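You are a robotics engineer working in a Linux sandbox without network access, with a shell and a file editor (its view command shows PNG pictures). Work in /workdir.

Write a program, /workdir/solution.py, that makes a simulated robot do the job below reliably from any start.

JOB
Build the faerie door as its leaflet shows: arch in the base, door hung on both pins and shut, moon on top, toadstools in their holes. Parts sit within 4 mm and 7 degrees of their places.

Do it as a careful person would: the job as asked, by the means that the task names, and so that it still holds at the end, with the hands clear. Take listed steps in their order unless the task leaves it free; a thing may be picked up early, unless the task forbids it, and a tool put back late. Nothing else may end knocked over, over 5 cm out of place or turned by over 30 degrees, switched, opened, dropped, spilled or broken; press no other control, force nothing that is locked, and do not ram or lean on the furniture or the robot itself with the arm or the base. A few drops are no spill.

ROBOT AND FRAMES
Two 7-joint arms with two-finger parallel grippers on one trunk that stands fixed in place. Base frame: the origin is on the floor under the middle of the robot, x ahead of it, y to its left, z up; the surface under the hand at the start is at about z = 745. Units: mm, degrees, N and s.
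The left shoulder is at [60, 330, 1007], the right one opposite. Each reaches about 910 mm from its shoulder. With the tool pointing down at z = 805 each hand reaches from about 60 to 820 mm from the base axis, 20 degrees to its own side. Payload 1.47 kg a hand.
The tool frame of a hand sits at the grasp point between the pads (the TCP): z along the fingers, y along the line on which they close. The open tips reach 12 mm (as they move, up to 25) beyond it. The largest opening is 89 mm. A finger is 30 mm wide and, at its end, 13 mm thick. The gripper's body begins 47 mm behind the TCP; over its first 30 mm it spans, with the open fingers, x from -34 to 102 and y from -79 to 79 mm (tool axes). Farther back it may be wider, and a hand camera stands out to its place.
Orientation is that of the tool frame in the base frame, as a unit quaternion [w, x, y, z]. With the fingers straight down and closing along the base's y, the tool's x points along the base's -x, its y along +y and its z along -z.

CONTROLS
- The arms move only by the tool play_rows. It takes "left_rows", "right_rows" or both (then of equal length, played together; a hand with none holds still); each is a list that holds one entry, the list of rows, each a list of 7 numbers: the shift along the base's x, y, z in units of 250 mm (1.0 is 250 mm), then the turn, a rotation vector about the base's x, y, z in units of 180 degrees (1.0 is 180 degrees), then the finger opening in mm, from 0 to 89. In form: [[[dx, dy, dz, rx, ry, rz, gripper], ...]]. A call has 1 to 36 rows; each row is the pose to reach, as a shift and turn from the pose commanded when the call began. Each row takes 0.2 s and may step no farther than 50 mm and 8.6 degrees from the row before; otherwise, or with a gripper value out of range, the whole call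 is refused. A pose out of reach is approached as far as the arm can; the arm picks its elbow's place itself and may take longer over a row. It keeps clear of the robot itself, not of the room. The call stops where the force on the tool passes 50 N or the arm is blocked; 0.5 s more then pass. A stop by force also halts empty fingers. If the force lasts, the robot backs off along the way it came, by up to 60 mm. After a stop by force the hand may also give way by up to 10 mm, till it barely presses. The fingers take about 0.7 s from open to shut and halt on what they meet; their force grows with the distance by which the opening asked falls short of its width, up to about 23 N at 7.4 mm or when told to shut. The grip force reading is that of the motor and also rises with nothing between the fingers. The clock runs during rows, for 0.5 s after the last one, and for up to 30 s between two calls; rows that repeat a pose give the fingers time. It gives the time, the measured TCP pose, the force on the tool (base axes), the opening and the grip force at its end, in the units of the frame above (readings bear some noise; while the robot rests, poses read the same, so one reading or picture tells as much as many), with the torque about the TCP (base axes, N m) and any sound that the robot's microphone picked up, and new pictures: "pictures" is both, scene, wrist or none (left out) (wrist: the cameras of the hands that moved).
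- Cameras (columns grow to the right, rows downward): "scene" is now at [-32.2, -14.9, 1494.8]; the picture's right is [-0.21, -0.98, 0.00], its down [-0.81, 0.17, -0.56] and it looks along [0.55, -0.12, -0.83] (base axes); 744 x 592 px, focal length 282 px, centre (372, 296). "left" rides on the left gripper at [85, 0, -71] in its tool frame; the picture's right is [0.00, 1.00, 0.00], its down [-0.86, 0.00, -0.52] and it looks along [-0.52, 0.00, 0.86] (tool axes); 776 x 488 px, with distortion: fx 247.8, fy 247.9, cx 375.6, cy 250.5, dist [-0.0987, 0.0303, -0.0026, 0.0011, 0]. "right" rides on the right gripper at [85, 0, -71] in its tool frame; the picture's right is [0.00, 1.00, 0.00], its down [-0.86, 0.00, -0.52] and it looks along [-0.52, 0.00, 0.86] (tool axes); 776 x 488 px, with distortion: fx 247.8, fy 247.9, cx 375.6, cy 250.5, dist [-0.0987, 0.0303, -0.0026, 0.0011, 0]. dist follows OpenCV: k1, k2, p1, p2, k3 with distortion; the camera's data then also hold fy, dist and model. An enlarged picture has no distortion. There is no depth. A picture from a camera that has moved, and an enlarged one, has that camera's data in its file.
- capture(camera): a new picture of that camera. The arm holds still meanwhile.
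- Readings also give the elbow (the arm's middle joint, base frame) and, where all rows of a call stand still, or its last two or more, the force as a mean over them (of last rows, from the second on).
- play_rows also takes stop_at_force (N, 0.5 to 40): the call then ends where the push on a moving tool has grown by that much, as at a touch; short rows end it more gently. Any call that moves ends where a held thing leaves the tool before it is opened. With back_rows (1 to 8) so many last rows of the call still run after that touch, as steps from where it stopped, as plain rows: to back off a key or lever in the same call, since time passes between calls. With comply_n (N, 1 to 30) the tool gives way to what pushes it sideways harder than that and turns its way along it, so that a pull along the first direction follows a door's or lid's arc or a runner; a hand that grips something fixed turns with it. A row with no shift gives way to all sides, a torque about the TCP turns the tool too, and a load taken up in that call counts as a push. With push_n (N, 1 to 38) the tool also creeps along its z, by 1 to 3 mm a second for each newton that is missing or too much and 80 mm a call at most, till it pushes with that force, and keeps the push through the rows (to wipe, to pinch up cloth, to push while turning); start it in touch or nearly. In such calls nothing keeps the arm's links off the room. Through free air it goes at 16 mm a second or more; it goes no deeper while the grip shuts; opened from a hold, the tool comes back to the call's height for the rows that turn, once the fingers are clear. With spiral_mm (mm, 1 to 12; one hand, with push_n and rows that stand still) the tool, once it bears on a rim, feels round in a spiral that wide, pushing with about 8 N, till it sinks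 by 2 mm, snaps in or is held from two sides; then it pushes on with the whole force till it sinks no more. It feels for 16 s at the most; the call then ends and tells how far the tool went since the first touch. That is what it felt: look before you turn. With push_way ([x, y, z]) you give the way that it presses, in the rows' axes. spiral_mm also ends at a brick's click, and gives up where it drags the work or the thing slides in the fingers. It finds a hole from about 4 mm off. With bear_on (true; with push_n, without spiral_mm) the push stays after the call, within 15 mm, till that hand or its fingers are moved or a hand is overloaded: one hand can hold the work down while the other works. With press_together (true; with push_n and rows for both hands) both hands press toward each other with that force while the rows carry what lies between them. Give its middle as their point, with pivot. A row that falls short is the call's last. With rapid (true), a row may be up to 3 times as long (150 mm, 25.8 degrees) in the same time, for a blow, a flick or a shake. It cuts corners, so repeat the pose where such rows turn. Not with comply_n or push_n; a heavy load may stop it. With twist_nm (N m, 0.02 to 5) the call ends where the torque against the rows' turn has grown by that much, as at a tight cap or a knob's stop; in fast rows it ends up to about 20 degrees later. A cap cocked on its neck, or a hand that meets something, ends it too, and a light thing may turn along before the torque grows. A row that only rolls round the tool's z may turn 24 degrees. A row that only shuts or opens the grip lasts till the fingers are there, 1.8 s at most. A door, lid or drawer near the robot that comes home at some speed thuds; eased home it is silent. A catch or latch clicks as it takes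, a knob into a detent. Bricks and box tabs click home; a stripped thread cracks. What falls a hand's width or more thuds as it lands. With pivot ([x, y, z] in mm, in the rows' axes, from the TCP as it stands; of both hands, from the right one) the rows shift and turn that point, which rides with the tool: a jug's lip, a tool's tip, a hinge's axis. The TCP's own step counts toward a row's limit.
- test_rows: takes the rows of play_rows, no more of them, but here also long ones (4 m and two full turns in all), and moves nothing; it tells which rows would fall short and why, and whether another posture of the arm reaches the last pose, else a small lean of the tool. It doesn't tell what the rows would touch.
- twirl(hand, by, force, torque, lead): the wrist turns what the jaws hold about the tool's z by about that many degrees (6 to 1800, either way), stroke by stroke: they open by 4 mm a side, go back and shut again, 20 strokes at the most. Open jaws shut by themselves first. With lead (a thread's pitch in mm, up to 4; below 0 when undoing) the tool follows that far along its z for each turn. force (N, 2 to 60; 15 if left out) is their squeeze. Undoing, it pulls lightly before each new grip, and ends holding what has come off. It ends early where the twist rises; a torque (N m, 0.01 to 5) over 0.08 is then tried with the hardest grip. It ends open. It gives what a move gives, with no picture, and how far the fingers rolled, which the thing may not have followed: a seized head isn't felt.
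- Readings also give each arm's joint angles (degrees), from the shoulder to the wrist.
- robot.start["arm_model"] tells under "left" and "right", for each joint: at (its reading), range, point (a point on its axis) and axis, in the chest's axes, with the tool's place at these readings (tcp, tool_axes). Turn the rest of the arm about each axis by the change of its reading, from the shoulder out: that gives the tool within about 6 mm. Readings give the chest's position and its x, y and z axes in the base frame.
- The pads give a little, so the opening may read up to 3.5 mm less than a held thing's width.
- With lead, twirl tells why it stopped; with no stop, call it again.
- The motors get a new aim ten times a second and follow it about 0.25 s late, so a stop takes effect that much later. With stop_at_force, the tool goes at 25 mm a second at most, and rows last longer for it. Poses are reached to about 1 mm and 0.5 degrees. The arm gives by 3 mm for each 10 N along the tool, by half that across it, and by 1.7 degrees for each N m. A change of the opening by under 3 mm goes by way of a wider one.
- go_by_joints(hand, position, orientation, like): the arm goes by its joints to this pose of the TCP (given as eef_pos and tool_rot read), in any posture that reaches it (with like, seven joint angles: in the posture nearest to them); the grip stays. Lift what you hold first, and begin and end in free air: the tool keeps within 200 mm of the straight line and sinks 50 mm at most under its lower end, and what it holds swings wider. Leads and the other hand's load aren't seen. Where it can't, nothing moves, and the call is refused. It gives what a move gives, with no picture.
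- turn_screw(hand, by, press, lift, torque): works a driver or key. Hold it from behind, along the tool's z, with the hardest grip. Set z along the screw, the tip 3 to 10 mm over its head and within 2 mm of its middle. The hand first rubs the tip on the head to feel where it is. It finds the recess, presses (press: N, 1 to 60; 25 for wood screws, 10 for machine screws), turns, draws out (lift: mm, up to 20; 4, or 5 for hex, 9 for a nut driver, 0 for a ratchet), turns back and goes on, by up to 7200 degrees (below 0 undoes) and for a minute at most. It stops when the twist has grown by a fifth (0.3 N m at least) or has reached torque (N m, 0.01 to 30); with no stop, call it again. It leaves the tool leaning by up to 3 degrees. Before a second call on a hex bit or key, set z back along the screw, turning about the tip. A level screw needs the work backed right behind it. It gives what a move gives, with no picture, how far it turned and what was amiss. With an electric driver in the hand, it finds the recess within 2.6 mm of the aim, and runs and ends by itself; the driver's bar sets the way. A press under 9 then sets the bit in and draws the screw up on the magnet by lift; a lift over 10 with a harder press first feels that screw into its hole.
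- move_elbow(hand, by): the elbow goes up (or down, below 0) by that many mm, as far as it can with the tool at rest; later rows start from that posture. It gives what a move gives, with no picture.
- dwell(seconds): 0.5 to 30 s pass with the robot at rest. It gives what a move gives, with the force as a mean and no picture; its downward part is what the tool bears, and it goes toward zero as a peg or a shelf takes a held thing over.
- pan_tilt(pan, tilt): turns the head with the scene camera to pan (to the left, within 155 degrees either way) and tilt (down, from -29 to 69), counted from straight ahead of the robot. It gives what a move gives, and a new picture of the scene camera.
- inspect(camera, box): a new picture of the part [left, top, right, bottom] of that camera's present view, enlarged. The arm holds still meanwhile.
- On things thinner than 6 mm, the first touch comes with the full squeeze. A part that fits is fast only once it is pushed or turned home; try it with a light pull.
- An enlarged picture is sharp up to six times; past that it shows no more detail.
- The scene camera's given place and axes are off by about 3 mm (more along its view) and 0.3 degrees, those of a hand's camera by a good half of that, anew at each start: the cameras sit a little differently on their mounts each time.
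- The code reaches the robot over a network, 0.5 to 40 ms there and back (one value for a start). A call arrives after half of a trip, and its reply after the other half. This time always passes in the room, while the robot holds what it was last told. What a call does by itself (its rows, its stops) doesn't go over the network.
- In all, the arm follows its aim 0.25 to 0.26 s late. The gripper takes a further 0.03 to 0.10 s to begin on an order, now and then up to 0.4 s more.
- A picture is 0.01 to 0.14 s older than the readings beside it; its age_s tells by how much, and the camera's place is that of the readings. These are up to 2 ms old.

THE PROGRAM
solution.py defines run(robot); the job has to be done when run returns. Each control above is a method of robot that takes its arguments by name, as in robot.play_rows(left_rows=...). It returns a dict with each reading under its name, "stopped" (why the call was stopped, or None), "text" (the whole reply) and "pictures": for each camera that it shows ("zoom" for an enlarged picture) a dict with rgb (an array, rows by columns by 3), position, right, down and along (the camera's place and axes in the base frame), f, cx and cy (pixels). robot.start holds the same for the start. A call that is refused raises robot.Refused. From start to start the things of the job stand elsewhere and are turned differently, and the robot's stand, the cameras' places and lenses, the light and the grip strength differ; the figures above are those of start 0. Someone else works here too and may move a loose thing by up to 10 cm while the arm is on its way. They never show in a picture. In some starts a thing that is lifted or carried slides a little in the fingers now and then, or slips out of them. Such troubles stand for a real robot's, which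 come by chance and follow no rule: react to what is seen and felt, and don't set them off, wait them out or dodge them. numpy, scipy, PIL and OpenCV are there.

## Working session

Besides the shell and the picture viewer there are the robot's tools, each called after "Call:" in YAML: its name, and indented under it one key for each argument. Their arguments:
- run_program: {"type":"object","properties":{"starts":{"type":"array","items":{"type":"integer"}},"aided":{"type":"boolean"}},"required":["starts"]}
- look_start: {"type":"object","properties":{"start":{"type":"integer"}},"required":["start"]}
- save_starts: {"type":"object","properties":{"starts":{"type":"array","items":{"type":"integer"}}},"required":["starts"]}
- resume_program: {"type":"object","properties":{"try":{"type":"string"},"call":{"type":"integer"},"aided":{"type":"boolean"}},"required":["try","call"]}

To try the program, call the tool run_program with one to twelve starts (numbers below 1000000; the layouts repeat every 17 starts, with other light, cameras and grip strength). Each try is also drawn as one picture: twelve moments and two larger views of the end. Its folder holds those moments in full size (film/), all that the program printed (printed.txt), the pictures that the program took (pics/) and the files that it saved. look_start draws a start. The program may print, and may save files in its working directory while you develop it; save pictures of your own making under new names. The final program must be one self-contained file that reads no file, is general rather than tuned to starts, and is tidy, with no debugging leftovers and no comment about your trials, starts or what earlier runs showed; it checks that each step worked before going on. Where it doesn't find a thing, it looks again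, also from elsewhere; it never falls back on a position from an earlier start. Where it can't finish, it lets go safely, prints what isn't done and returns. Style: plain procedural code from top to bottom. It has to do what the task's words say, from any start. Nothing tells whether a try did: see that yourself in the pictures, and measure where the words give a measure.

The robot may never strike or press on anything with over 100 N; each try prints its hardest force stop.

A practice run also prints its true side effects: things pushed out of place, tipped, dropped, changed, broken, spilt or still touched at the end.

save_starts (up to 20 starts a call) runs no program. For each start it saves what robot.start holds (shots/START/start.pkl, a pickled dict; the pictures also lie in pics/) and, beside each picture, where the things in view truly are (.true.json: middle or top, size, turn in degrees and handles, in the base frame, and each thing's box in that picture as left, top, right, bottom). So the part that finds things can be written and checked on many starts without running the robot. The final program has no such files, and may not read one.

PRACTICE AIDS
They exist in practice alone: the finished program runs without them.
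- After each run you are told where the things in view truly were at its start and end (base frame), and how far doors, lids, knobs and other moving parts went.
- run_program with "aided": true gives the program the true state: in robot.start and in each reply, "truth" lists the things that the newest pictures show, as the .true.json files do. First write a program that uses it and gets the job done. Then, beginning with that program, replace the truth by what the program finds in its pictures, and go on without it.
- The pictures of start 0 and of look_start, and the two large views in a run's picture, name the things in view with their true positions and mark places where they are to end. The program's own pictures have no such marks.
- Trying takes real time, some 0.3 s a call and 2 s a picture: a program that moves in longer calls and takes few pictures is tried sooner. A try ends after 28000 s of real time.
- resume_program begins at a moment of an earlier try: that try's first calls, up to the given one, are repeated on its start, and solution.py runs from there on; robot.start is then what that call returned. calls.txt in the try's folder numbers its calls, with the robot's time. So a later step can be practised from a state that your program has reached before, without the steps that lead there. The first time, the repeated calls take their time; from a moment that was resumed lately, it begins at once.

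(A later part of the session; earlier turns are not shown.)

View /workdir/runs/063_start242/film.png

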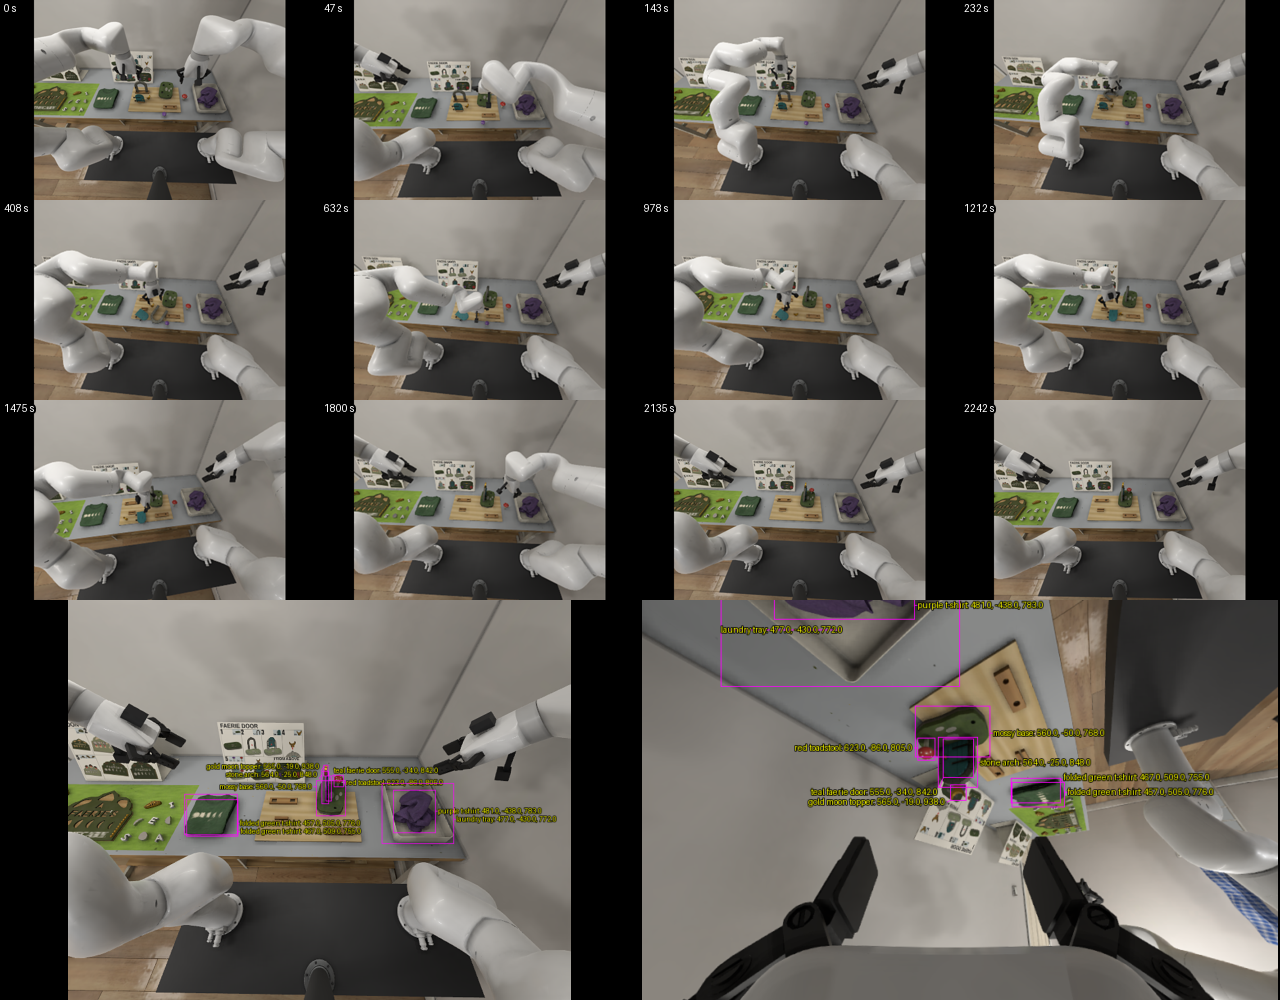

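```bash
cd /workdir; wc -l dev/src/* solution.py; grep -v 'sure 0\.[012]' runs/063_start242/log.txt | grep -v ' play ' | cut -c1-220 | sed -n 1,200p
```

```text
   167 dev/src/10_geometry.py
   122 dev/src/20_shapes.py
   262 dev/src/30_vision.py
   377 dev/src/40_arms.py
   432 dev/src/50_looking.py
   359 dev/src/60_planning.py
   421 dev/src/70_job.py
   110 dev/src/90_dev.py
  2250 solution.py
  4500 total
  5   16s  search_flat board -> [<475.1,58.1,745.0 yaw-89.6 z(0.000,-0.000,1.00)>,0.42] (0.2s)
  5   16s  search_flat base -> [<565.7,-45.8,754.0 yaw-8.2 z(-0.000,0.000,1.00)>,0.68] (0.2s)
  5   16s  search_flat leaflet -> [<763.9,301.7,745.0 yaw-91.2 z(-0.000,-0.000,1.00)>,0.32] (0.2s)
  5   16s  calibration_views right 
 16   42s   measure base [#2] <560.1,-50.3,753.1 yaw-8.3 z(-0.000,0.000,1.00)> sure 0.80 moved [0. 0.] 
 16   42s   measure base [#3] <560.1,-50.3,753.1 yaw-8.3 z(-0.000,0.000,1.00)> sure 0.74 moved [0. 0.] 
 16   42s   measure base [#4] <560.1,-50.3,753.1 yaw-8.3 z(-0.000,0.000,1.00)> sure 0.78 moved [0. 0.] 
 16   42s   measure base [#5] <560.1,-50.3,753.1 yaw-8.3 z(-0.000,0.000,1.00)> sure 0.73 moved [0. 0.] 
 16   42s  calibration_views -> [[#2,#3,#4,#5],<560.1,-50.3,753.1 yaw-8.3 z(-0.000,0.000,1.00)>]
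 16   42s  calibration_views left 
 29   71s   measure base [#6] <560.2,-50.3,752.3 yaw-8.5 z(-0.000,0.000,1.00)> sure 0.87 moved [0. 0.] 
 29   71s   measure base [#7] <560.2,-50.3,752.3 yaw-8.5 z(-0.000,0.000,1.00)> sure 0.83 moved [0. 0.] 
 29   72s   measure base [#8] <560.2,-50.3,752.3 yaw-8.5 z(-0.000,0.000,1.00)> sure 0.81 moved [0. 0.] 
 29   72s   measure base [#9] <560.2,-50.3,752.3 yaw-8.5 z(-0.000,0.000,1.00)> sure 0.82 moved [0. 0.] 
 29   72s  calibration_views -> [[#6,#7,#8,#9],<560.2,-50.3,752.3 yaw-8.5 z(-0.000,0.000,1.00)>]
 29   73s  survey 
 42   99s   measure base [#10,#11,#12] <560.3,-49.9,753.1 yaw-8.4 z(-0.000,0.000,1.00)> sure 0.67 moved [0.4 0.1] 
 42  100s   measure board [#10,#11,#12] <467.3,54.8,744.1 yaw-89.8 z(-0.000,-0.000,1.00)> sure 0.38 moved [8.5 0.1] 
 42  100s   align base [1.8 2.3 3.1] [-0.11, 0.14, 0.28] 0.73
 42  100s   measure leaflet [#13] <759.3,295.2,745.0 yaw-91.7 z(-0.000,-0.000,1.00)> sure 0.32 moved [8.  0.6] 
 42  101s   measure door [#10,#11,#12,#13] <427.8,183.5,752.2 yaw-89.5 z(0.000,0.002,1.00)> sure 0.58 moved [7.8 0.2] 
 42  106s   search red -> [<461.2,-209.6,743.2 yaw-72.7 z(0.017,-0.034,1.00)>,0.51] (5.2s)
 42  108s   search purple -> [<291.9,-29.2,743.8 yaw-89.2 z(-0.001,0.002,1.00)>,0.60] (1.6s)
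 42  109s    measure moon [#10,#11,#12,#13] <462.8,115.0,753.7 yaw-38.8 z(-0.003,-0.000,1.00)> sure 0.54 moved [2.5 7.5] 
 42  109s    measure moon [#10,#11,#12,#13] <462.8,115.0,753.7 yaw-38.8 z(-0.003,0.000,1.00)> sure 0.54 moved [10.8 23.3] 
 42  110s    measure moon [#10,#11,#12,#13] <462.8,115.0,753.7 yaw-38.7 z(-0.002,-0.000,1.00)> sure 0.54 moved [5.9 9. ] 
 42  110s    measure moon [#10,#11,#12,#13] <464.0,114.1,753.6 yaw-38.4 z(-0.041,0.027,1.00)> sure 0.48 moved [17.6 36.6] 
 42  110s    measure moon [#10,#11,#12,#13] <462.8,115.0,753.7 yaw-38.7 z(-0.002,-0.001,1.00)> sure 0.54 moved [14.1 24.8] 
 42  111s    measure moon [#10,#11,#12,#13] <462.8,115.0,753.7 yaw141.3 z(-0.002,-0.001,1.00)> sure 0.54 moved [ 8.4 20. ] 
 42  111s    measure moon [#10,#11,#12,#13] <462.8,115.0,753.7 yaw141.2 z(-0.003,-0.000,1.00)> sure 0.54 moved [13.8 33.2] 
 42  112s    measure moon [#10,#11,#12,#13] <462.8,115.0,753.7 yaw141.3 z(-0.002,-0.001,1.00)> sure 0.54 moved [ 7.7 14.7] 
 42  112s    measure moon [#10,#11,#12,#13] <462.8,115.0,753.7 yaw141.3 z(-0.002,-0.001,1.00)> sure 0.54 moved [12.6 23.2] 
 42  113s   search moon -> [<462.8,115.0,753.7 yaw141.2 z(-0.003,-0.000,1.00)>,0.54] (5.6s)
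 42  114s   measure arch [#10,#11,#12,#13] <537.4,183.9,753.8 yaw-89.8 z(0.003,0.000,1.00)> sure 0.72 moved [8.4 0.3] 
 42  114s  fit_part arch 
 42  114s   locate arch 
 47  125s    measure arch [#14,#15] <537.4,184.0,752.9 yaw-89.7 z(-0.000,-0.000,1.00)> sure 0.81 moved [0.9 0.3] 
 47  125s    measure arch [#14,#15] <537.4,184.0,752.9 yaw90.3 z(-0.000,-0.000,1.00)> sure 0.70 moved [0.9 0.3] 
 47  125s   locate -> True
 47  127s    plan_move arch -> [left,grasp(0, 0, 0)c5<0.0,0.0,141.7 yaw180.0 z(0.000,0.000,-1.00)>,goal(base<0.0,32.0,13.7 yaw0.0 z(0.000,0.000,1.00)>)] (2.2s)
 47  127s   next_move arch -> [arch,left,grasp(0, 0, 0)c5<0.0,0.0,141.7 yaw180.0 z(0.000,0.000,-1.00)>,goal(base<0.0,32.0,13.7 yaw0.0 z(0.000,0.000,1.00)>)] (2.2s)
 47  127s   take left arch grasp(0, 0, 0)c5<0.0,0.0,141.7 yaw180.0 z(0.000,0.000,-1.00)> 
 49  132s    measure arch [#16] <537.7,183.7,752.9 yaw-89.9 z(-0.000,-0.000,1.00)> sure 0.80 moved [0.3 0.2] 
 54  140s   put left goal(base<0.0,32.0,13.7 yaw0.0 z(0.000,0.000,1.00)>) 
 57  144s    hold arch #17 [0.79, 0.61] shift [ 1.4  0.1 -1.8] turn [-0.3 -0.  -0.2] [0.75, 0.75, 0.75] 
 58  152s    !! put the arch left the fingers
 58  152s   recover 
 59  154s   locate arch 
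 59  154s    survey 
 70  179s     measure base [#20,#21,#22] <560.3,-50.3,753.1 yaw-8.5 z(-0.000,0.000,1.00)> sure 0.70 moved [0.4 0.1] 
 70  179s     measure board [#20,#21,#22] <467.7,54.5,744.1 yaw-89.8 z(-0.000,-0.000,1.00)> sure 0.34 moved [0.5 0.1] 
 70  179s     align base [0.4 1.1 0.6] [0.08, 0.01, 0.13] 0.74
 70  179s     measure leaflet [#23] <764.8,295.6,745.0 yaw-90.9 z(-0.000,-0.000,1.00)> sure 0.32 moved [5.5 0.8] 
 70  179s     measure door [#20,#21,#22,#23] <426.4,183.0,752.2 yaw-90.3 z(0.018,0.008,1.00)> sure 0.58 moved [1.5 1.3] 
 70  180s     measure red [#20,#21,#22,#23] <461.2,-209.1,743.3 yaw-72.7 z(0.015,-0.041,1.00)> sure 0.51 moved [0.4 0.4] 
 70  180s     measure purple [#20,#21,#22,#23] <291.6,-29.6,743.6 yaw-89.2 z(0.005,0.009,1.00)> sure 0.60 moved [0.6 0.5] 
 70  180s     measure moon [#20,#21,#22,#23] <463.1,114.5,753.4 yaw141.8 z(-0.011,0.003,1.00)> sure 0.57 moved [0.6 0.8] 
 70  186s     search arch -> [<549.6,102.8,782.1 yaw135.9 z(0.679,0.712,-0.18)>,0.49] (6.5s)
 75  198s    measure arch [#24,#25] <549.3,103.0,781.9 yaw136.0 z(0.679,0.713,-0.18)> sure 0.72 moved [0.5 0.1] 
 75  198s    measure arch [#24,#25] <549.3,103.0,781.9 yaw-44.0 z(0.679,0.713,-0.18)> sure 0.60 moved [0.5 0.1] 
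 75  198s   locate -> True
 75  198s    plan_move arch -> None (0.1s)
 75  198s    plan_move arch -> None (0.1s)
 75  199s    plan_move arch -> None (0.7s)
 75  199s    plan_move arch -> None (0.1s)
 75  200s    plan_move arch -> None (0.3s)
 75  200s    plan_move arch -> None (0.3s)
 75  200s    plan_move arch -> None (0.2s)
 75  201s    plan_move arch -> [left,grasp(2, -100, 0)c22<-45.0,15.4,59.3 yaw-90.0 z(0.000,-0.985,0.17)>,goal(board<40.4,-30.2,27.5 yaw-30.0 z(-0.499,-0.864,0.07)>)] (1.1s)
 75  201s   next_move arch -> [arch,left,grasp(2, -100, 0)c22<-45.0,15.4,59.3 yaw-90.0 z(0.000,-0.985,0.17)>,goal(board<40.4,-30.2,27.5 yaw-30.0 z(-0.499,-0.864,0.07)>)] (2.9s)
 75  201s   take left arch grasp(2, -100, 0)c22<-45.0,15.4,59.3 yaw-90.0 z(0.000,-0.985,0.17)> 
 78  208s    measure arch [#26] <549.2,102.4,781.9 yaw136.0 z(0.678,0.714,-0.18)> sure 0.78 moved [0.6 0. ] 
 85  214s   put left goal(board<40.4,-30.2,27.5 yaw-30.0 z(-0.499,-0.864,0.07)>) 
 88  220s    hold arch #27 [0.74, 0.61] shift [-2.8 -0.1  0.6] turn [ 0.1 -0.  -0. ] [0.51, 0.51, 0.51] 
 88  222s    route <624.3,114.2,810.6 yaw-133.9 z(-0.033,0.032,-1.00)> <412.2,80.5,812.9 yaw-29.8 z(-0.210,0.118,-0.97)> 45 2.0s
 92  242s    measure board [#30] <468.6,54.3,744.1 yaw-89.8 z(-0.000,-0.000,1.00)> sure 0.36 moved [0.9 0.1] 
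 92  242s    measure board [#30] <468.6,54.3,744.1 yaw-89.8 z(-0.000,-0.000,1.00)> sure 0.36 moved [0.9 0.1] 
 92  242s    line_up left goal(board<40.4,-30.2,27.5 yaw-30.0 z(-0.499,-0.864,0.07)>) 
 95  246s     hold arch #31 [0.43, 0.54] shift [ 2.9 -1.  -1.5] turn [ 0.1  0.2 -0.2] [0.74, 0.73, 0.74] 
100  252s     hold arch #34 [0.4, 0.49] shift [1.2 0.1 1.4] turn [-2.   0.2  0.4] [0.46, 0.46, 0.46] 
104  258s     hold arch #37 [0.41, 0.55] shift [-1.3 -0.  -1.2] turn [ 1.9 -0.3 -0.4] [0.71, 0.71, 0.71] 
109  263s    lower left goal(board<40.4,-30.2,27.5 yaw-30.0 z(-0.499,-0.864,0.07)>) False 
110  264s    lower -> True
110  264s    let_go left 
112  266s   locate arch 
116  274s    measure arch [#40,#41] <433.5,13.9,784.4 yaw-117.6 z(-0.861,0.475,-0.18)> sure 0.67 moved [13.5 16.1] 
116  274s    measure arch [#40,#41] <433.5,13.8,784.3 yaw62.4 z(-0.861,0.475,-0.18)> sure 0.57 moved [13.4 15.9] 
116  274s   locate -> True
116  274s    plan_move arch -> None (0.1s)
116  274s    plan_move arch -> None (0.1s)
116  274s    plan_move arch -> None (0.4s)
116  274s    plan_move arch -> None (0.0s)
116  275s    plan_move arch -> None (0.5s)
116  275s    plan_move arch -> None (0.3s)
116  276s    plan_move arch -> None (0.6s)
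116  276s    plan_move arch -> None (0.3s)
116  277s    plan_move arch -> None (0.9s)
116  277s    plan_move arch -> None (0.4s)
116  278s    plan_move arch -> [right,grasp(2, -60, 0)c21<-45.0,13.6,69.8 yaw90.0 z(0.000,-0.866,-0.50)>,goal(board<-130.0,70.0,9.0 yaw180.0 z(0.000,0.000,1.00)>)] (0.7s)
116  278s    locate door 
120  286s     measure door [#42,#43] <427.1,183.8,752.1 yaw-89.6 z(0.003,-0.004,1.00)> sure 0.67 moved [1.1 1.3] 
120  286s     measure door [#42,#43] <427.0,183.6,752.0 yaw90.5 z(0.003,-0.002,1.00)> sure 0.46 moved [0.9 1.3] 
120  286s    locate -> True
120  291s    plan_move door -> None (4.5s)
120  292s    plan_move door -> None (0.1s)
120  294s    plan_move door -> None (2.5s)
120  295s    plan_move door -> [left,grasp(1, -50, 0)c25<0.0,11.7,50.3 yaw90.0 z(0.000,-0.766,-0.64)>,goal(board<-181.9,-74.4,22.0 yaw60.0 z(0.866,-0.500,0.00)>)] (1.1s)
120  295s   next_move arch -> [door,left,grasp(1, -50, 0)c25<0.0,11.7,50.3 yaw90.0 z(0.000,-0.766,-0.64)>,goal(board<-181.9,-74.4,22.0 yaw60.0 z(0.866,-0.500,0.00)>)] (21.3s)
120  295s   take left door grasp(1, -50, 0)c25<0.0,11.7,50.3 yaw90.0 z(0.000,-0.766,-0.64)> 
122  303s    measure door [#44] <427.0,184.0,752.1 yaw-89.4 z(0.003,-0.004,1.00)> sure 0.60 moved [0.3 0.1] 
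128  308s    !! take the fingers did not close on the door
128  308s   recover 
129  310s   locate arch 
133  319s    measure arch [#45,#46] <434.0,13.8,783.4 yaw-118.0 z(-0.860,0.480,-0.17)> sure 0.70 moved [1.2 0.8] 
133  319s    measure arch [#45,#46] <434.0,13.8,783.4 yaw62.0 z(-0.860,0.480,-0.17)> sure 0.60 moved [1.2 0.8] 
133  319s   locate -> True
133  319s    plan_move arch -> None (0.1s)
133  319s    plan_move arch -> None (0.0s)
133  320s    plan_move arch -> None (0.6s)
133  320s    plan_move arch -> None (0.1s)
133  321s    plan_move arch -> None (0.8s)
133  321s    plan_move arch -> None (0.5s)
133  323s    plan_move arch -> None (1.5s)
133  324s    plan_move arch -> None (1.2s)
133  325s    plan_move arch -> None (1.1s)
133  325s    plan_move arch -> None (0.4s)
133  326s    plan_move arch -> [right,grasp(2, -60, 0)c21<-45.0,13.6,69.8 yaw90.0 z(0.000,-0.866,-0.50)>,goal(board<-130.0,70.0,9.0 yaw180.0 z(0.000,0.000,1.00)>)] (0.8s)
133  326s    locate door 
137  335s     measure door [#47,#48] <427.2,184.0,752.5 yaw-89.5 z(0.006,-0.002,1.00)> sure 0.68 moved [0.4 0.2] 
137  335s     measure door [#47,#48] <426.1,183.9,752.5 yaw90.4 z(0.016,-0.002,1.00)> sure 0.45 moved [1.  0.8] 
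137  335s    locate -> True
137  338s    plan_move door -> None (1.9s)
137  338s    plan_move door -> None (0.1s)
137  341s    plan_move door -> None (3.5s)
137  343s    plan_move door -> [left,grasp(1, -50, 0)c25<0.0,11.7,50.3 yaw90.0 z(0.000,-0.766,-0.64)>,goal(board<-181.9,-74.4,22.0 yaw60.0 z(0.866,-0.500,0.00)>)] (1.9s)
137  343s   next_move arch -> [door,left,grasp(1, -50, 0)c25<0.0,11.7,50.3 yaw90.0 z(0.000,-0.766,-0.64)>,goal(board<-181.9,-74.4,22.0 yaw60.0 z(0.866,-0.500,0.00)>)] (23.9s)
137  343s   take left door grasp(1, -50, 0)c25<0.0,11.7,50.3 yaw90.0 z(0.000,-0.766,-0.64)> 
139  350s    measure door [#49] <426.3,184.0,752.6 yaw-89.1 z(0.006,-0.003,1.00)> sure 0.74 moved [0.8 0.4] 
144  357s   put left goal(board<-181.9,-74.4,22.0 yaw60.0 z(0.866,-0.500,0.00)>) 
147  362s    hold door #50 [0.6, 0.64] shift [ 0.3 -0.7 -1.9] turn [0.7 0.4 0.6] [0.64, 0.64, 0.64] 
151  378s    measure board [#53] <467.8,54.1,744.0 yaw-90.0 z(-0.000,0.000,1.00)> sure 0.59 moved [0.9 0.2] 
151  378s    measure board [#53] <467.8,54.1,744.0 yaw-90.0 z(-0.000,0.000,1.00)> sure 0.59 moved [0.9 0.2] 
151  378s    line_up left goal(board<-181.9,-74.4,22.0 yaw60.0 z(0.866,-0.500,0.00)>) 
154  382s     hold door #54 [0.41, 0.48] shift [-1.1  0.3  2.4] turn [-0.1 -1.  -0. ] [0.74, 0.74, 0.75] 
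155  384s    lower left goal(board<-181.9,-74.4,22.0 yaw60.0 z(0.866,-0.500,0.00)>) False 
156  385s    lower -> True
156  385s    let_go left 
158  389s   locate arch 
162  397s    measure arch [#57,#58] <433.7,13.5,783.2 yaw-118.1 z(-0.860,0.482,-0.17)> sure 0.79 moved [0.4 0.3] 
162  398s    measure arch [#57,#58] <433.7,13.5,783.2 yaw61.9 z(-0.860,0.482,-0.17)> sure 0.67 moved [0.5 0.3] 
162  398s   locate -> True
162  398s    plan_move arch -> None (0.1s)
162  398s    plan_move arch -> None (0.1s)
162  399s    plan_move arch -> None (0.6s)
162  399s    plan_move arch -> None (0.2s)
162  401s     route <392.0,86.3,814.9 yaw146.3 z(0.607,-0.222,-0.76)> <524.2,139.1,856.9 yaw0.0 z(0.866,0.000,-0.50)> 46 1.7s
162  401s    plan_move arch -> [right,grasp(2, -60, 180)c21<-45.0,13.6,69.8 yaw-90.0 z(0.000,-0.866,-0.50)>,goal(board<-130.0,70.0,9.0 yaw180.0 z(0.000,0.000,1.00)>)] (2.5s)
162  401s   next_move arch -> [arch,right,grasp(2, -60, 180)c21<-45.0,13.6,69.8 yaw-90.0 z(0.000,-0.866,-0.50)>,goal(board<-130.0,70.0,9.0 yaw180.0 z(0.000,0.000,1.00)>)] (3.5s)
162  401s   take right arch grasp(2, -60, 180)c21<-45.0,13.6,69.8 yaw-90.0 z(0.000,-0.866,-0.50)> 
167  410s    measure arch [#59] <434.8,11.5,783.3 yaw-118.0 z(-0.861,0.480,-0.17)> sure 0.47 moved [2.3 0.1] 
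176  419s   put right goal(board<-130.0,70.0,9.0 yaw180.0 z(0.000,0.000,1.00)>) 
179  423s    hold arch #60 [0.31, 0.59] shift [ 0.7 -1.1 -1.5] turn [0.7 0.1 0. ] [0.59, 0.58, 0.59] 
179  424s    route <393.6,83.4,814.4 yaw146.3 z(0.606,-0.224,-0.76)> <524.6,138.5,855.2 yaw0.0 z(0.866,-0.012,-0.50)> 45 1.7s
183  444s    measure board [#63] <467.8,53.3,744.0 yaw-90.0 z(-0.000,0.000,1.00)> sure 0.66 moved [0.7 0. ] 
183  444s    measure board [#63] <467.8,53.4,744.0 yaw-90.0 z(-0.000,0.000,1.00)> sure 0.66 moved [0.7 0. ] 
183  444s    line_up right goal(board<-130.0,70.0,9.0 yaw180.0 z(0.000,0.000,1.00)>) 
186  449s     hold arch #64 [0.85, 0.56] shift [-0.   1.5 -0.8] turn [-0.8 -0.3 -0.5] [0.61, 0.61, 0.61] 
187  451s    lower right goal(board<-130.0,70.0,9.0 yaw180.0 z(0.000,0.000,1.00)>) False 
190  456s     measure board [#67] <467.8,53.4,744.0 yaw-90.0 z(-0.000,0.000,1.00)> sure 0.64 moved [0.1 0. ] 
190  456s     measure board [#67] <467.8,53.4,744.0 yaw-90.0 z(-0.000,0.000,1.00)> sure 0.64 moved [0.1 0. ] 
193  460s     hold arch #68 [0.83, 0.54] shift [-0.2  0.5 -0. ] turn [ 0.  -0.1 -0.1] [0.6, 0.6, 0.6] 
193  460s    lower -> True
193  460s    let_go right 
195  463s   locate arch 
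202  476s    measure arch [#71,#72] <536.6,183.2,753.2 yaw90.0 z(0.003,0.001,1.00)> sure 0.82 moved [2.1 0.5] 
202  476s    measure arch [#71,#72] <536.5,183.2,753.2 yaw-90.0 z(0.004,0.001,1.00)> sure 0.74 moved [2.2 0.5] 
202  476s   locate -> True
202  478s    plan_move arch -> [left,grasp(0, -10, 0)c6<-5.0,0.0,138.8 yaw180.0 z(0.174,0.000,-0.98)>,goal(base<0.0,32.0,13.7 yaw0.0 z(0.000,0.000,1.00)>)] (1.8s)
202  478s   next_move arch -> [arch,left,grasp(0, -10, 0)c6<-5.0,0.0,138.8 yaw180.0 z(0.174,0.000,-0.98)>,goal(base<0.0,32.0,13.7 yaw0.0 z(0.000,0.000,1.00)>)] (1.8s)
202  478s   take left arch grasp(0, -10, 0)c6<-5.0,0.0,138.8 yaw180.0 z(0.174,0.000,-0.98)> 
205  485s    measure arch [#73] <537.1,183.2,753.2 yaw90.0 z(0.002,0.001,1.00)> sure 0.79 moved [0.5 0.1] 
210  494s   put left goal(base<0.0,32.0,13.7 yaw0.0 z(0.000,0.000,1.00)>) 
213  497s    hold arch #74 [0.7, 0.46] shift [-0.2 -1.  -1.4] turn [ 0.4 -0.3  0. ] [0.83, 0.83, 0.83] 
216  511s    measure base [#77] <560.1,-50.4,753.1 yaw-8.4 z(-0.000,0.000,1.00)> sure 0.88 moved [0.3 0.1] 
216  511s    measure base [#77] <560.1,-50.4,753.1 yaw-8.4 z(-0.000,0.000,1.00)> sure 0.88 moved [0.3 0.1] 
216  511s    line_up left goal(base<0.0,32.0,13.7 yaw0.0 z(0.000,0.000,1.00)>) 
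219  514s     hold arch #78 [0.81, 0.77] shift [-0.2  0.1  0.6] turn [-0.1  0.  -0. ] [0.71, 0.71, 0.18, 0.71] 
221  518s    lower left goal(base<0.0,32.0,13.7 yaw0.0 z(0.000,0.000,1.00)>) False 
225  525s     hold arch #81 [0.79, 0.76] shift [0.1 0.4 0.5] turn [-0.1  0.1 -0.2] [0.7, 0.7, 0.12, 0.29, 0.7] 
225  525s    lower -> True
225  525s    let_go left 
227  530s   locate arch 
231  537s    measure base [#84,#85] <560.4,-50.7,752.9 yaw-8.5 z(0.000,0.000,1.00)> sure 0.87 moved [0.4 0. ] 
231  537s    measure base [#84,#85] <560.4,-50.7,752.9 yaw-8.5 z(0.000,0.000,1.00)> sure 0.87 moved [0.4 0. ] 
231  537s    measure arch [#84,#85] <564.8,-19.0,766.3 yaw-8.4 z(0.000,0.000,1.00)> sure 0.72 moved [0.5 0.1] 
231  537s    measure arch [#84,#85] <564.9,-19.0,766.3 yaw171.6 z(0.000,0.000,1.00)> sure 0.66 moved [0.5 0.1] 
231  537s   locate -> True
231  537s  fit_part -> True
231  537s  fit_part door 
231  537s   locate door 
```

```bash
cd /workdir; cat dev/src/70_job*
```

```text
# ---------------------------------------------------------------- handling parts

# The arch would rock along with a spiral, so its pins are felt for by taps at these offsets.
PROBES = [1.8 * turn(Z, bearing) @ X for bearing in (0, 180, 60, 240, 120, 300)]


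def set_grip(hand, opening):
    play(hand, [tool(hand)] * 6, opening)


def take(hand, name, grasp):
    """Checks from just over the part that it is still there, then grips and lifts it."""
    clear = clear_of(name, grasp['T'])
    if not travel(hand, WORLD[name] @ clear, opened(grasp['width'])):
        raise Setback(f'there is no clear path to the {name}')
    T, sure = measure(name, WORLD[name], [photograph(hand, corners(name))], (4, 2, 1), (2, 2, 0.1, 0.1, 0.1, 1))
    if sure < 0.25 or np.linalg.norm(corners(name, T) - corners(name), axis=1).max() > 4:
        raise Setback(f'the {name} is not where it was')
    WORLD[name] = T
    settle(hand, T @ clear @ pose((0, 0, 10)))
    if feel(hand, T @ grasp['T'], 4, 4):
        play(hand, [tool(hand) @ pose((0, 0, -1))])
    elif apart(tool(hand), T @ grasp['T'])[0] > 0.8:
        settle(hand, T @ grasp['T'], stop_at_force=4)
    if apart(tool(hand), T @ grasp['T'])[0] < 4:
        set_grip(hand, 0)
    if abs(STATE[hand + '_grip_width'] - grasp['width'] + 1) > 4:
        set_grip(hand, opened(grasp['width']))
        follow(hand, line(tool(hand), T @ clear, 8))
        raise Setback(f'the fingers did not close on the {name}')
    offset = (inverse(tool(hand)) @ WORLD.pop(name) @ grasp['T'])[:3, 3]
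    HELD[hand] = name, shifted(inverse(grasp['T']), offset * (1, 0, 1))
    up = shifted(tool(hand), 25 * Z)
    follow(hand, line(tool(hand), up, 4) + line(up, shifted(tool(hand), (freed(name, T) - T)[:3, 3]), 6))


def side_views(hand, host, points):
    """Pictures from the head and the idle hand, each set right by the host in it."""
    around = np.vstack([points, corners(host).clip(points.min(axis=0) - 110, points.max(axis=0) + 110)])
    shots = [photograph(camera, around, 10) for camera in ('scene', other_hand(hand))]
    return [shot for shot in shots if align(shot, host, (5, 2.5, 1.5), 0.5)[1] > 0.25]


def measure_hold(hand, host):
    """Sees how the part sits in the fingers now; it may have slid or turned between the pads. Gives by how much."""
    name, hold = HELD[hand]
    frame, shape, before = tool(hand), SHAPES[name], tool(hand) @ hold
    shots = [photograph(hand, corners(name, before), 15)] + side_views(hand, host, corners(name, before))
    doubt = (6, 0.7, 6, 3 if 'round' in shape else 0.7, 5, 0.7)
    Rs = np.array([turn(frame[:3, 1], spin) for spin in RANDOM.normal(0, 12, 200)])
    ps = frame[:3, 3] + Rs @ (before - frame)[:3, 3] + RANDOM.normal(0, 7, (200, 2)) @ frame[:3, [0, 2]].T
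    guesses = climb(shape, Rs @ before[:3, :3], ps, shots, in_the_way(name), frame[:3, [0, 2]].T, frame[:3, [1]].T)
    found = [measure(name, guess, shots, (5, 2.5, 1.2, 1), doubt, frame[:3, :3])
             for guess in [before] + [T for T, _ in guesses]]
    T, sure = max(found, key=lambda candidate: candidate[1] - 0.004 * min(sum(apart(candidate[0], before)), 15))
    askew = measure(name, T, shots)  # it may sit askew or have flipped over, if that suits the pictures clearly better
    if sure < 0.3:
        askew = best_of(askew, search(name, shots, apply(frame, list(product(range(-40, 41, 5), repeat=3)))))
    T, sure = askew if askew[1] > sure + 0.12 else (T, sure)
    if sure < 0.2:
        raise Setback(f'the {name} is not to be seen in the fingers')
    if 'round' in shape:  # a turn about its own axis makes no difference
        T = min((T @ pose(R=turn(Z, spin)) for spin in range(0, 360, 2)), key=lambda same: apart(same, before)[1])
    HELD[hand] = name, inverse(frame) @ T
    return np.linalg.norm(corners(name, frame @ HELD[hand][1]) - corners(name, before), axis=1).max()


def host_in_place(hand, host):
    """A look from the carrying hand at what its part goes into. Gives whether that is still there."""
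    if host != 'board':
        return measure_host(host, [photograph(hand, corners(host), 8)])
    around = apply(tool(hand) @ HELD[hand][1], list(product((-130, 130), (-130, 130), (0,))))
    measure_host(host, [photograph(hand, around, 8)])
    return True


def carrying(hand, T):
    """The tool's pose that puts the held part at T."""
    return T @ inverse(HELD[hand][1])


def grasp_now(hand):
    return dict(T=inverse(HELD[hand][1]), width=STATE[hand + '_grip_width'])


def check_hold(hand, goal, host):
    """Like measure_hold, but gives up where the part has slid so far that the hand could not bring it to its goal."""
    name, slid, felt = HELD[hand][0], measure_hold(hand, host), ('arch',) * (goal['host'] == 'arch')
    if slid > 8 and not can_put(hand, name, grasp_now(hand), goal, ignore=('clutter', *felt), extra=-2):
        raise Setback(f'the {name} has slid too far in the fingers')
    return slid


def bring(hand, goal):
    """Carries the held part to over its goal, with a look at it before setting off and after each touch on the way."""
    for _ in range(5):
        if apart(tool(hand), carrying(hand, raised(goal, 22, 1)))[0] < 15:
            return
        check_hold(hand, goal, 'board')
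        if not travel(hand, carrying(hand, raised(goal, 22, 1))):
            break
    raise Setback(f'there is no clear path for the {HELD[hand][0]}')


def line_up(hand, goal):
    """Brings the part just over its seat, looking again after each large correction."""
    for _ in range(3):
        if check_hold(hand, goal, goal['host']) < 3:
            break
        settle(hand, carrying(hand, raised(goal, 14, 1)), stop_at_force=5)
    if goal['aside'].any():
        feel(hand, carrying(hand, raised(goal, 11, 1)), 4, 5)
        feel(hand, carrying(hand, raised(goal, 11)), 4, 5)
        measure_hold(hand, goal['host'])
    settle(hand, carrying(hand, raised(goal, 4)), stop_at_force=5)


def lower(hand, goal, grope):
    """Lowers the part by touch; with grope, it feels round for the seat from the rim. Gives whether it went in."""
    name, host, depth = HELD[hand][0], goal['host'], goal['depth']
    seat = carrying(hand, raised(goal, -depth))
    below = shifted(seat, -2.5 * Z)

    def height():
        return tool(hand)[2, 3] - seat[2, 3]

    feel(hand, below, 1.5, 3)
    if not depth:
        return True
    rough, grope = height() > 1.5, grope and abs(height() - depth) < 3
    if grope and host != 'arch':
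        play(hand, [tool(hand)] * 2, push_n=5, spiral_mm=3, push_way=[0, 0, -1])
    for aside in PROBES if grope and host == 'arch' else ():
        if height() > depth - 3:
            up, over = shifted(tool(hand), 4 * Z), shifted(seat, aside + (height() + 4) * Z)
            play(hand, [up, up, over, over] + line(over, shifted(below, aside), 1.5), stop_at_force=3)
    if 1.5 < height() <= depth - 3:
        feel(hand, shifted(tool(hand), -(height() + 2.5) * Z), 1, 8)
    if rough:
        host_in_place(hand, host)
    measure_hold(hand, host)
    T = tool(hand) @ HELD[hand][1]
    return on_pins(T) if goal['aside'].any() else sits(name, T, goal)


def lift_out(hand, goal):
    up = shifted(tool(hand), Z * max(carrying(hand, raised(goal, 10))[2, 3] - tool(hand)[2, 3], 3))
    follow(hand, line(tool(hand), up, 3) + line(up, carrying(hand, raised(goal, 14, 1)), 4, 2))


def let_go(hand):
    name, hold = HELD.pop(hand)
    WORLD[name] = tool(hand) @ hold
    set_grip(hand, opened(STATE[hand + '_grip_width']))
    follow(hand, line(tool(hand), WORLD[name] @ clear_of(name, inverse(hold)), 8))


def put(hand, goal):
    """Carries the held part to a goal and seats it there."""
    name, host = HELD[hand][0], goal['host']
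    for attempt in range(5):
        bring(hand, goal)
        if not host_in_place(hand, host):
            if not locate(host) or (host in PARTS and not at_home(host)):
                raise Setback(f'the {host} is not in its place')
            continue
        line_up(hand, goal)
        if lower(hand, goal, attempt > 0):
            return let_go(hand)
        lift_out(hand, goal)
    raise Setback(f'the {name} does not go in')


def resting_place(hand):
    """Where the hand can take its part to set it down: standing, lying, or at worst just as it is held. Or None."""
    name, grasp, T = HELD[hand][0], grasp_now(hand), tool(hand) @ HELD[hand][1]
    goals = sum(beds(name, T), stands(name))
    goals.sort(key=lambda goal: lean_cost(raised(goal, 0) @ grasp['T']) + goal['cost'])
    roomy = (goal for goal in goals + on_board(name, turn_vector(T[:3, :3])) if can_put(hand, name, grasp, goal))
    return next((goal for goal in islice(roomy, 8) if way_to(hand, carrying(hand, raised(goal, 22, 1)), 0)), None)


def put_down(hand):
    """Frees the hand safely: the part goes back to a stand or onto the board, or else straight down."""
    try:
        goal = resting_place(hand)
        if not goal:
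            go_up(hand)
            swing(hand, over_table(hand, tool(hand)[:3, :3]))
            goal = resting_place(hand)
        if goal:
            put(hand, goal)
    finally:
        if hand in HELD:
            height = corners(HELD[hand][0], tool(hand) @ HELD[hand][1])[:, 2].min() - WORLD['table'][2, 3]
            feel(hand, shifted(tool(hand), -height * Z), 3, 4)
            let_go(hand)


def shove(name, earlier):
    """Slides a part that cannot be gripped where it lies to a more open place."""
    for hand, behind, shift in () if standing(name) else shoves(name, earlier):
        if travel(hand, behind @ pose((0, 0, -60)), 0):
            settle(hand, behind @ pose((0, 0, -50)))
            if not feel(hand, behind, 4, 4):
                feel(hand, shifted(behind, shift + 5 * unit(shift)), 4, 5)
                WORLD[name] = shifted(WORLD[name], (tool(hand) - behind)[:3, 3] - 5 * unit(shift))
            off = shifted(tool(hand), -3 * unit(shift))
            return follow(hand, [off] + line(off, off @ pose((0, 0, -60)), 10))
    raise Setback(f'there is no way to move the {name}')


def door_pushes():
    """Ways to push the door with the closed fingers, all the way or else half of it.

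    Gives the hand, the door's angles on the way, and the tool's pose on the door.
    """
    start, fingers = max(door_angle(), 0), hand_shape(0)['corners']
    whole = np.r_[np.arange(start + 12, 12, -4), np.arange(12, -3.1, -1.5)]
    for angles, spins in product((whole, whole[whole > start / 2]), ((90, -90), (0, 180))):
        for away, along, spin in product((10, 25, 0, 40), (0, 20, -20, 35, -35), spins):
            R = turn(X, away) @ turn(Y, along) @ turn(Z, spin) @ DOWN
            tips = fingers[fingers[:, 2] > 10] @ R.T
            contact = pose((5 - tips[:, 0].mean(), -2.9 - tips[:, 1].max(), 88 - tips[:, 2].min()), R)
            path = [WORLD['arch'] @ hung(a) @ contact for a in angles]
            coming, going = ([shifted(T, height * Z) for height in (45, 22, 0)] for T in (path[0], path[-1]))
            for hand in hands_near(WORLD['door'][:3, 3]):
                if can_pass(hand, coming, 0) and can_pass(hand, path[::2] + going[::-1], 0, ignore=('door',)):
                    yield hand, angles, contact


def shut_door():
    """Eases the door shut. That also brings back the arch, which the open door's weight may have tipped."""
    for hand, angles, contact in door_pushes():
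        arches = [WORLD['arch'] if a > 12 else upright(WORLD['arch']) for a in angles]
        sweep = [arch @ hung(a) @ contact for arch, a in zip(arches, angles)]
        if travel(hand, shifted(sweep[0], 45 * Z), 0):
            if not feel(hand, sweep[0], 5, 5):
                play(hand, sweep, stop_at_force=4)
                note('arch', arches[-1])
                WORLD['door'] = arches[-1] @ hung(max(angles[-1], 0))
            off = shifted(tool(hand), -10 * (tool(hand) @ inverse(contact))[:3, 1])
            return follow(hand, line(tool(hand), off, 4) + line(off, shifted(off, 45 * Z), 10))
    raise Setback('no hand can reach the front of the door')


def straighten():
    """The arch can tip in its sockets. Closing the fingers round where its bow should be sets it upright again."""
    arch = raised(homes('arch')[0], -homes('arch')[0]['depth'])
    for lean, spin, hand in product((0, -20, 20, -40, 40), (0, 180), hands_near(arch[:3, 3])):
        at = arch @ pose((0, 0, 94), turn(Y, lean)) @ pose((0, 0, 69), turn(Z, spin) @ DOWN)
        clear = at @ pose((0, 0, -70))
        if can_pass(hand, line(clear, at), 72) and travel(hand, clear, 72):
            if not feel(hand, at, 5, 4):
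                for opening in (50, 42, 34, 26, 18, 50):
                    set_grip(hand, opening)
                note('arch', arch)
            return follow(hand, line(tool(hand), clear, 8))
    raise Setback('no hand can reach the top of the arch')


# ---------------------------------------------------------------- the job

def tipped():
    return angle(WORLD['arch'][:3, 2], Z) > 1.5


def done(name, ajar=2.5):
    """Whether a part is in its place; the door has to be open by less than ajar, on an upright arch."""
    if not at_home(name):
        return False
    if name == 'door':
        return not tipped() and -4 < door_angle() < ajar
    return name != 'arch' or at_home('door') or not tipped()


def host_ready(name):
    """Whether what a part goes onto is in place. With the door off it, the arch also has to be upright."""
    if name == 'door' and name in WORLD and standing(name):
        return done('arch')
    return name not in ('door', 'moon') or at_home('arch')


def next_move(name, tried):
    """Home if that can be done; else to where the part is easier to take, or a neighbour out of its way.

    Gives the part to move, and the hand, grasp and goal for it; or None.
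    """
    both_ends = np.vstack([corners(name), corners(name, raised(homes(name)[0], 0))])
    if least_gap(SHAPES['tray'], WORLD['tray'], both_ends, 100) < 70:
        find_tray()
    plan = first_plan(name, ways_home(name) + ways_to_stand(name), tried)
    if plan:
        return name, *plan
    moved, movers = [mover for mover, _, _ in tried], [name] * (not standing(name)) + neighbours(name)
    for mover in sorted(movers, key=lambda n: moved.count(n) + 1.5 * (n != name and not hinders(n, name, tried))):
        if mover != name and not locate(mover):
            continue
        plan = first_plan(mover, ways_to_stand(mover) * (mover != name) + ways_to_lie(mover), tried)
        if plan:
            return mover, *plan
    plan = plan_move(name, homes(name), tried, ignore=('clutter',))
    return plan and (name, *plan)


def move_part(name, tried):
    move = next_move(name, tried)
    if move is None:
        earlier = tried.count((name, None, 'shove'))
        tried.append((name, None, 'shove'))
        return shove(name, earlier)
    mover, hand, grasp, goal = move
    tried.append((mover, hand, grasp['kind']))
    take(hand, mover, grasp)
    put(hand, goal)


def recover():
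    for hand in HANDS:
        try:
            if hand in HELD:
                put_down(hand)
            go_up(hand)
            if tool(hand)[2, 3] < WORLD['table'][2, 3] + 200:
                park(hand)
        except Setback as setback:
            print(setback)


def fit_part(name):
    """Does one step of the leaflet, and looks at the result. Gives whether it is done."""
    host, tried, pushes = homes(name)[0]['host'], [], 0
    for _ in range(24):
        try:
            if (not host_ready(name) and not fit_part(host)) or not locate(name):
                break
            if done(name, 1.3 if pushes < 2 else 2.5):
                return True
            if name not in ('arch', 'door') or not at_home('door'):
                move_part(name, tried)
            elif tipped() and door_angle() < 15:
                straighten()
            else:
                pushes += 1
                shut_door()
        except Setback as setback:
            print(f'{name}: {setback}')
            recover()
    return False


def prepare():
    """Parks the arms, finds everything and calibrates the cameras."""
    for hand in sorted(HANDS, key=lambda hand: apart(tool(hand), PARKED[hand])[0]):
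        park(hand)
    find_furniture()
    WORLD['unknown'] = WORLD['table']
    calibrate()
    WORLD.update({name: raised(stands(name)[0], -12) for name in ('arch', 'door')})
    WORLD['tray'] = pose(WORLD['board'][:3, 3] - 450 * Y, turn(Z, -90))  # as near as it can stand, till it is measured
    survey()


def unfinished():
    """A look at the whole from all cameras, with the hands clear. Gives the parts that are not as the leaflet shows."""
    for hand in HANDS:
        park(hand)
    shots = [photograph(camera, np.vstack([corners('base'), corners('moon')]), 10) for camera in ('scene', *HANDS)]
    shots = [shot for shot in shots if align(shot, 'base', (5, 2.5, 1.5), 0.5)[1] > 0.25]
    doubtful = []
    for name in PARTS:
        T, sure = measure(name, WORLD[name], shots, (4, 2, 1.5), (3,) * 6)
        if sure > 0.4:
            note(name, T)
        if sure <= 0.4 or not done(name):
            doubtful.append(name)
    return doubtful


def touch_up():
    """Sets right what has shifted meanwhile, till a look at the whole shows nothing amiss. Gives what is not done."""
    for _ in range(3):
        doubtful = unfinished()
        left = [name for name in doubtful if not fit_part(name)]
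        if left or not doubtful:
            break
    return left


def persist(step):
    """Does a step; after a setback it starts it afresh, twice at the most."""
    for _ in range(2):
        try:
            return step()
        except Setback as setback:
            print(setback)
            recover()
    return step()


def run(robot):
    STATE.update(robot.start, robot=robot)
    GRIP.update(left=89.0, right=89.0)
    MOUNT.update({hand: inverse(tool(hand)) @ camera_pose(robot.start['pictures'][hand]) for hand in HANDS})
    MOUNT['scene'] = pose()
    WORLD.update(table=pose((480, -40, 745)), wall=pose(), bounds=pose())
    left = list(PARTS)
    try:
        persist(prepare)
        while left and fit_part(left[0]):
            left.pop(0)
        if not left:
            left = persist(touch_up)
        for hand in HANDS:
            park(hand)
    except Exception as fault:
        print(fault)
        recover()
    print('Not done: ' + ', '.join(left) if left else 'The faerie door is built.')
```

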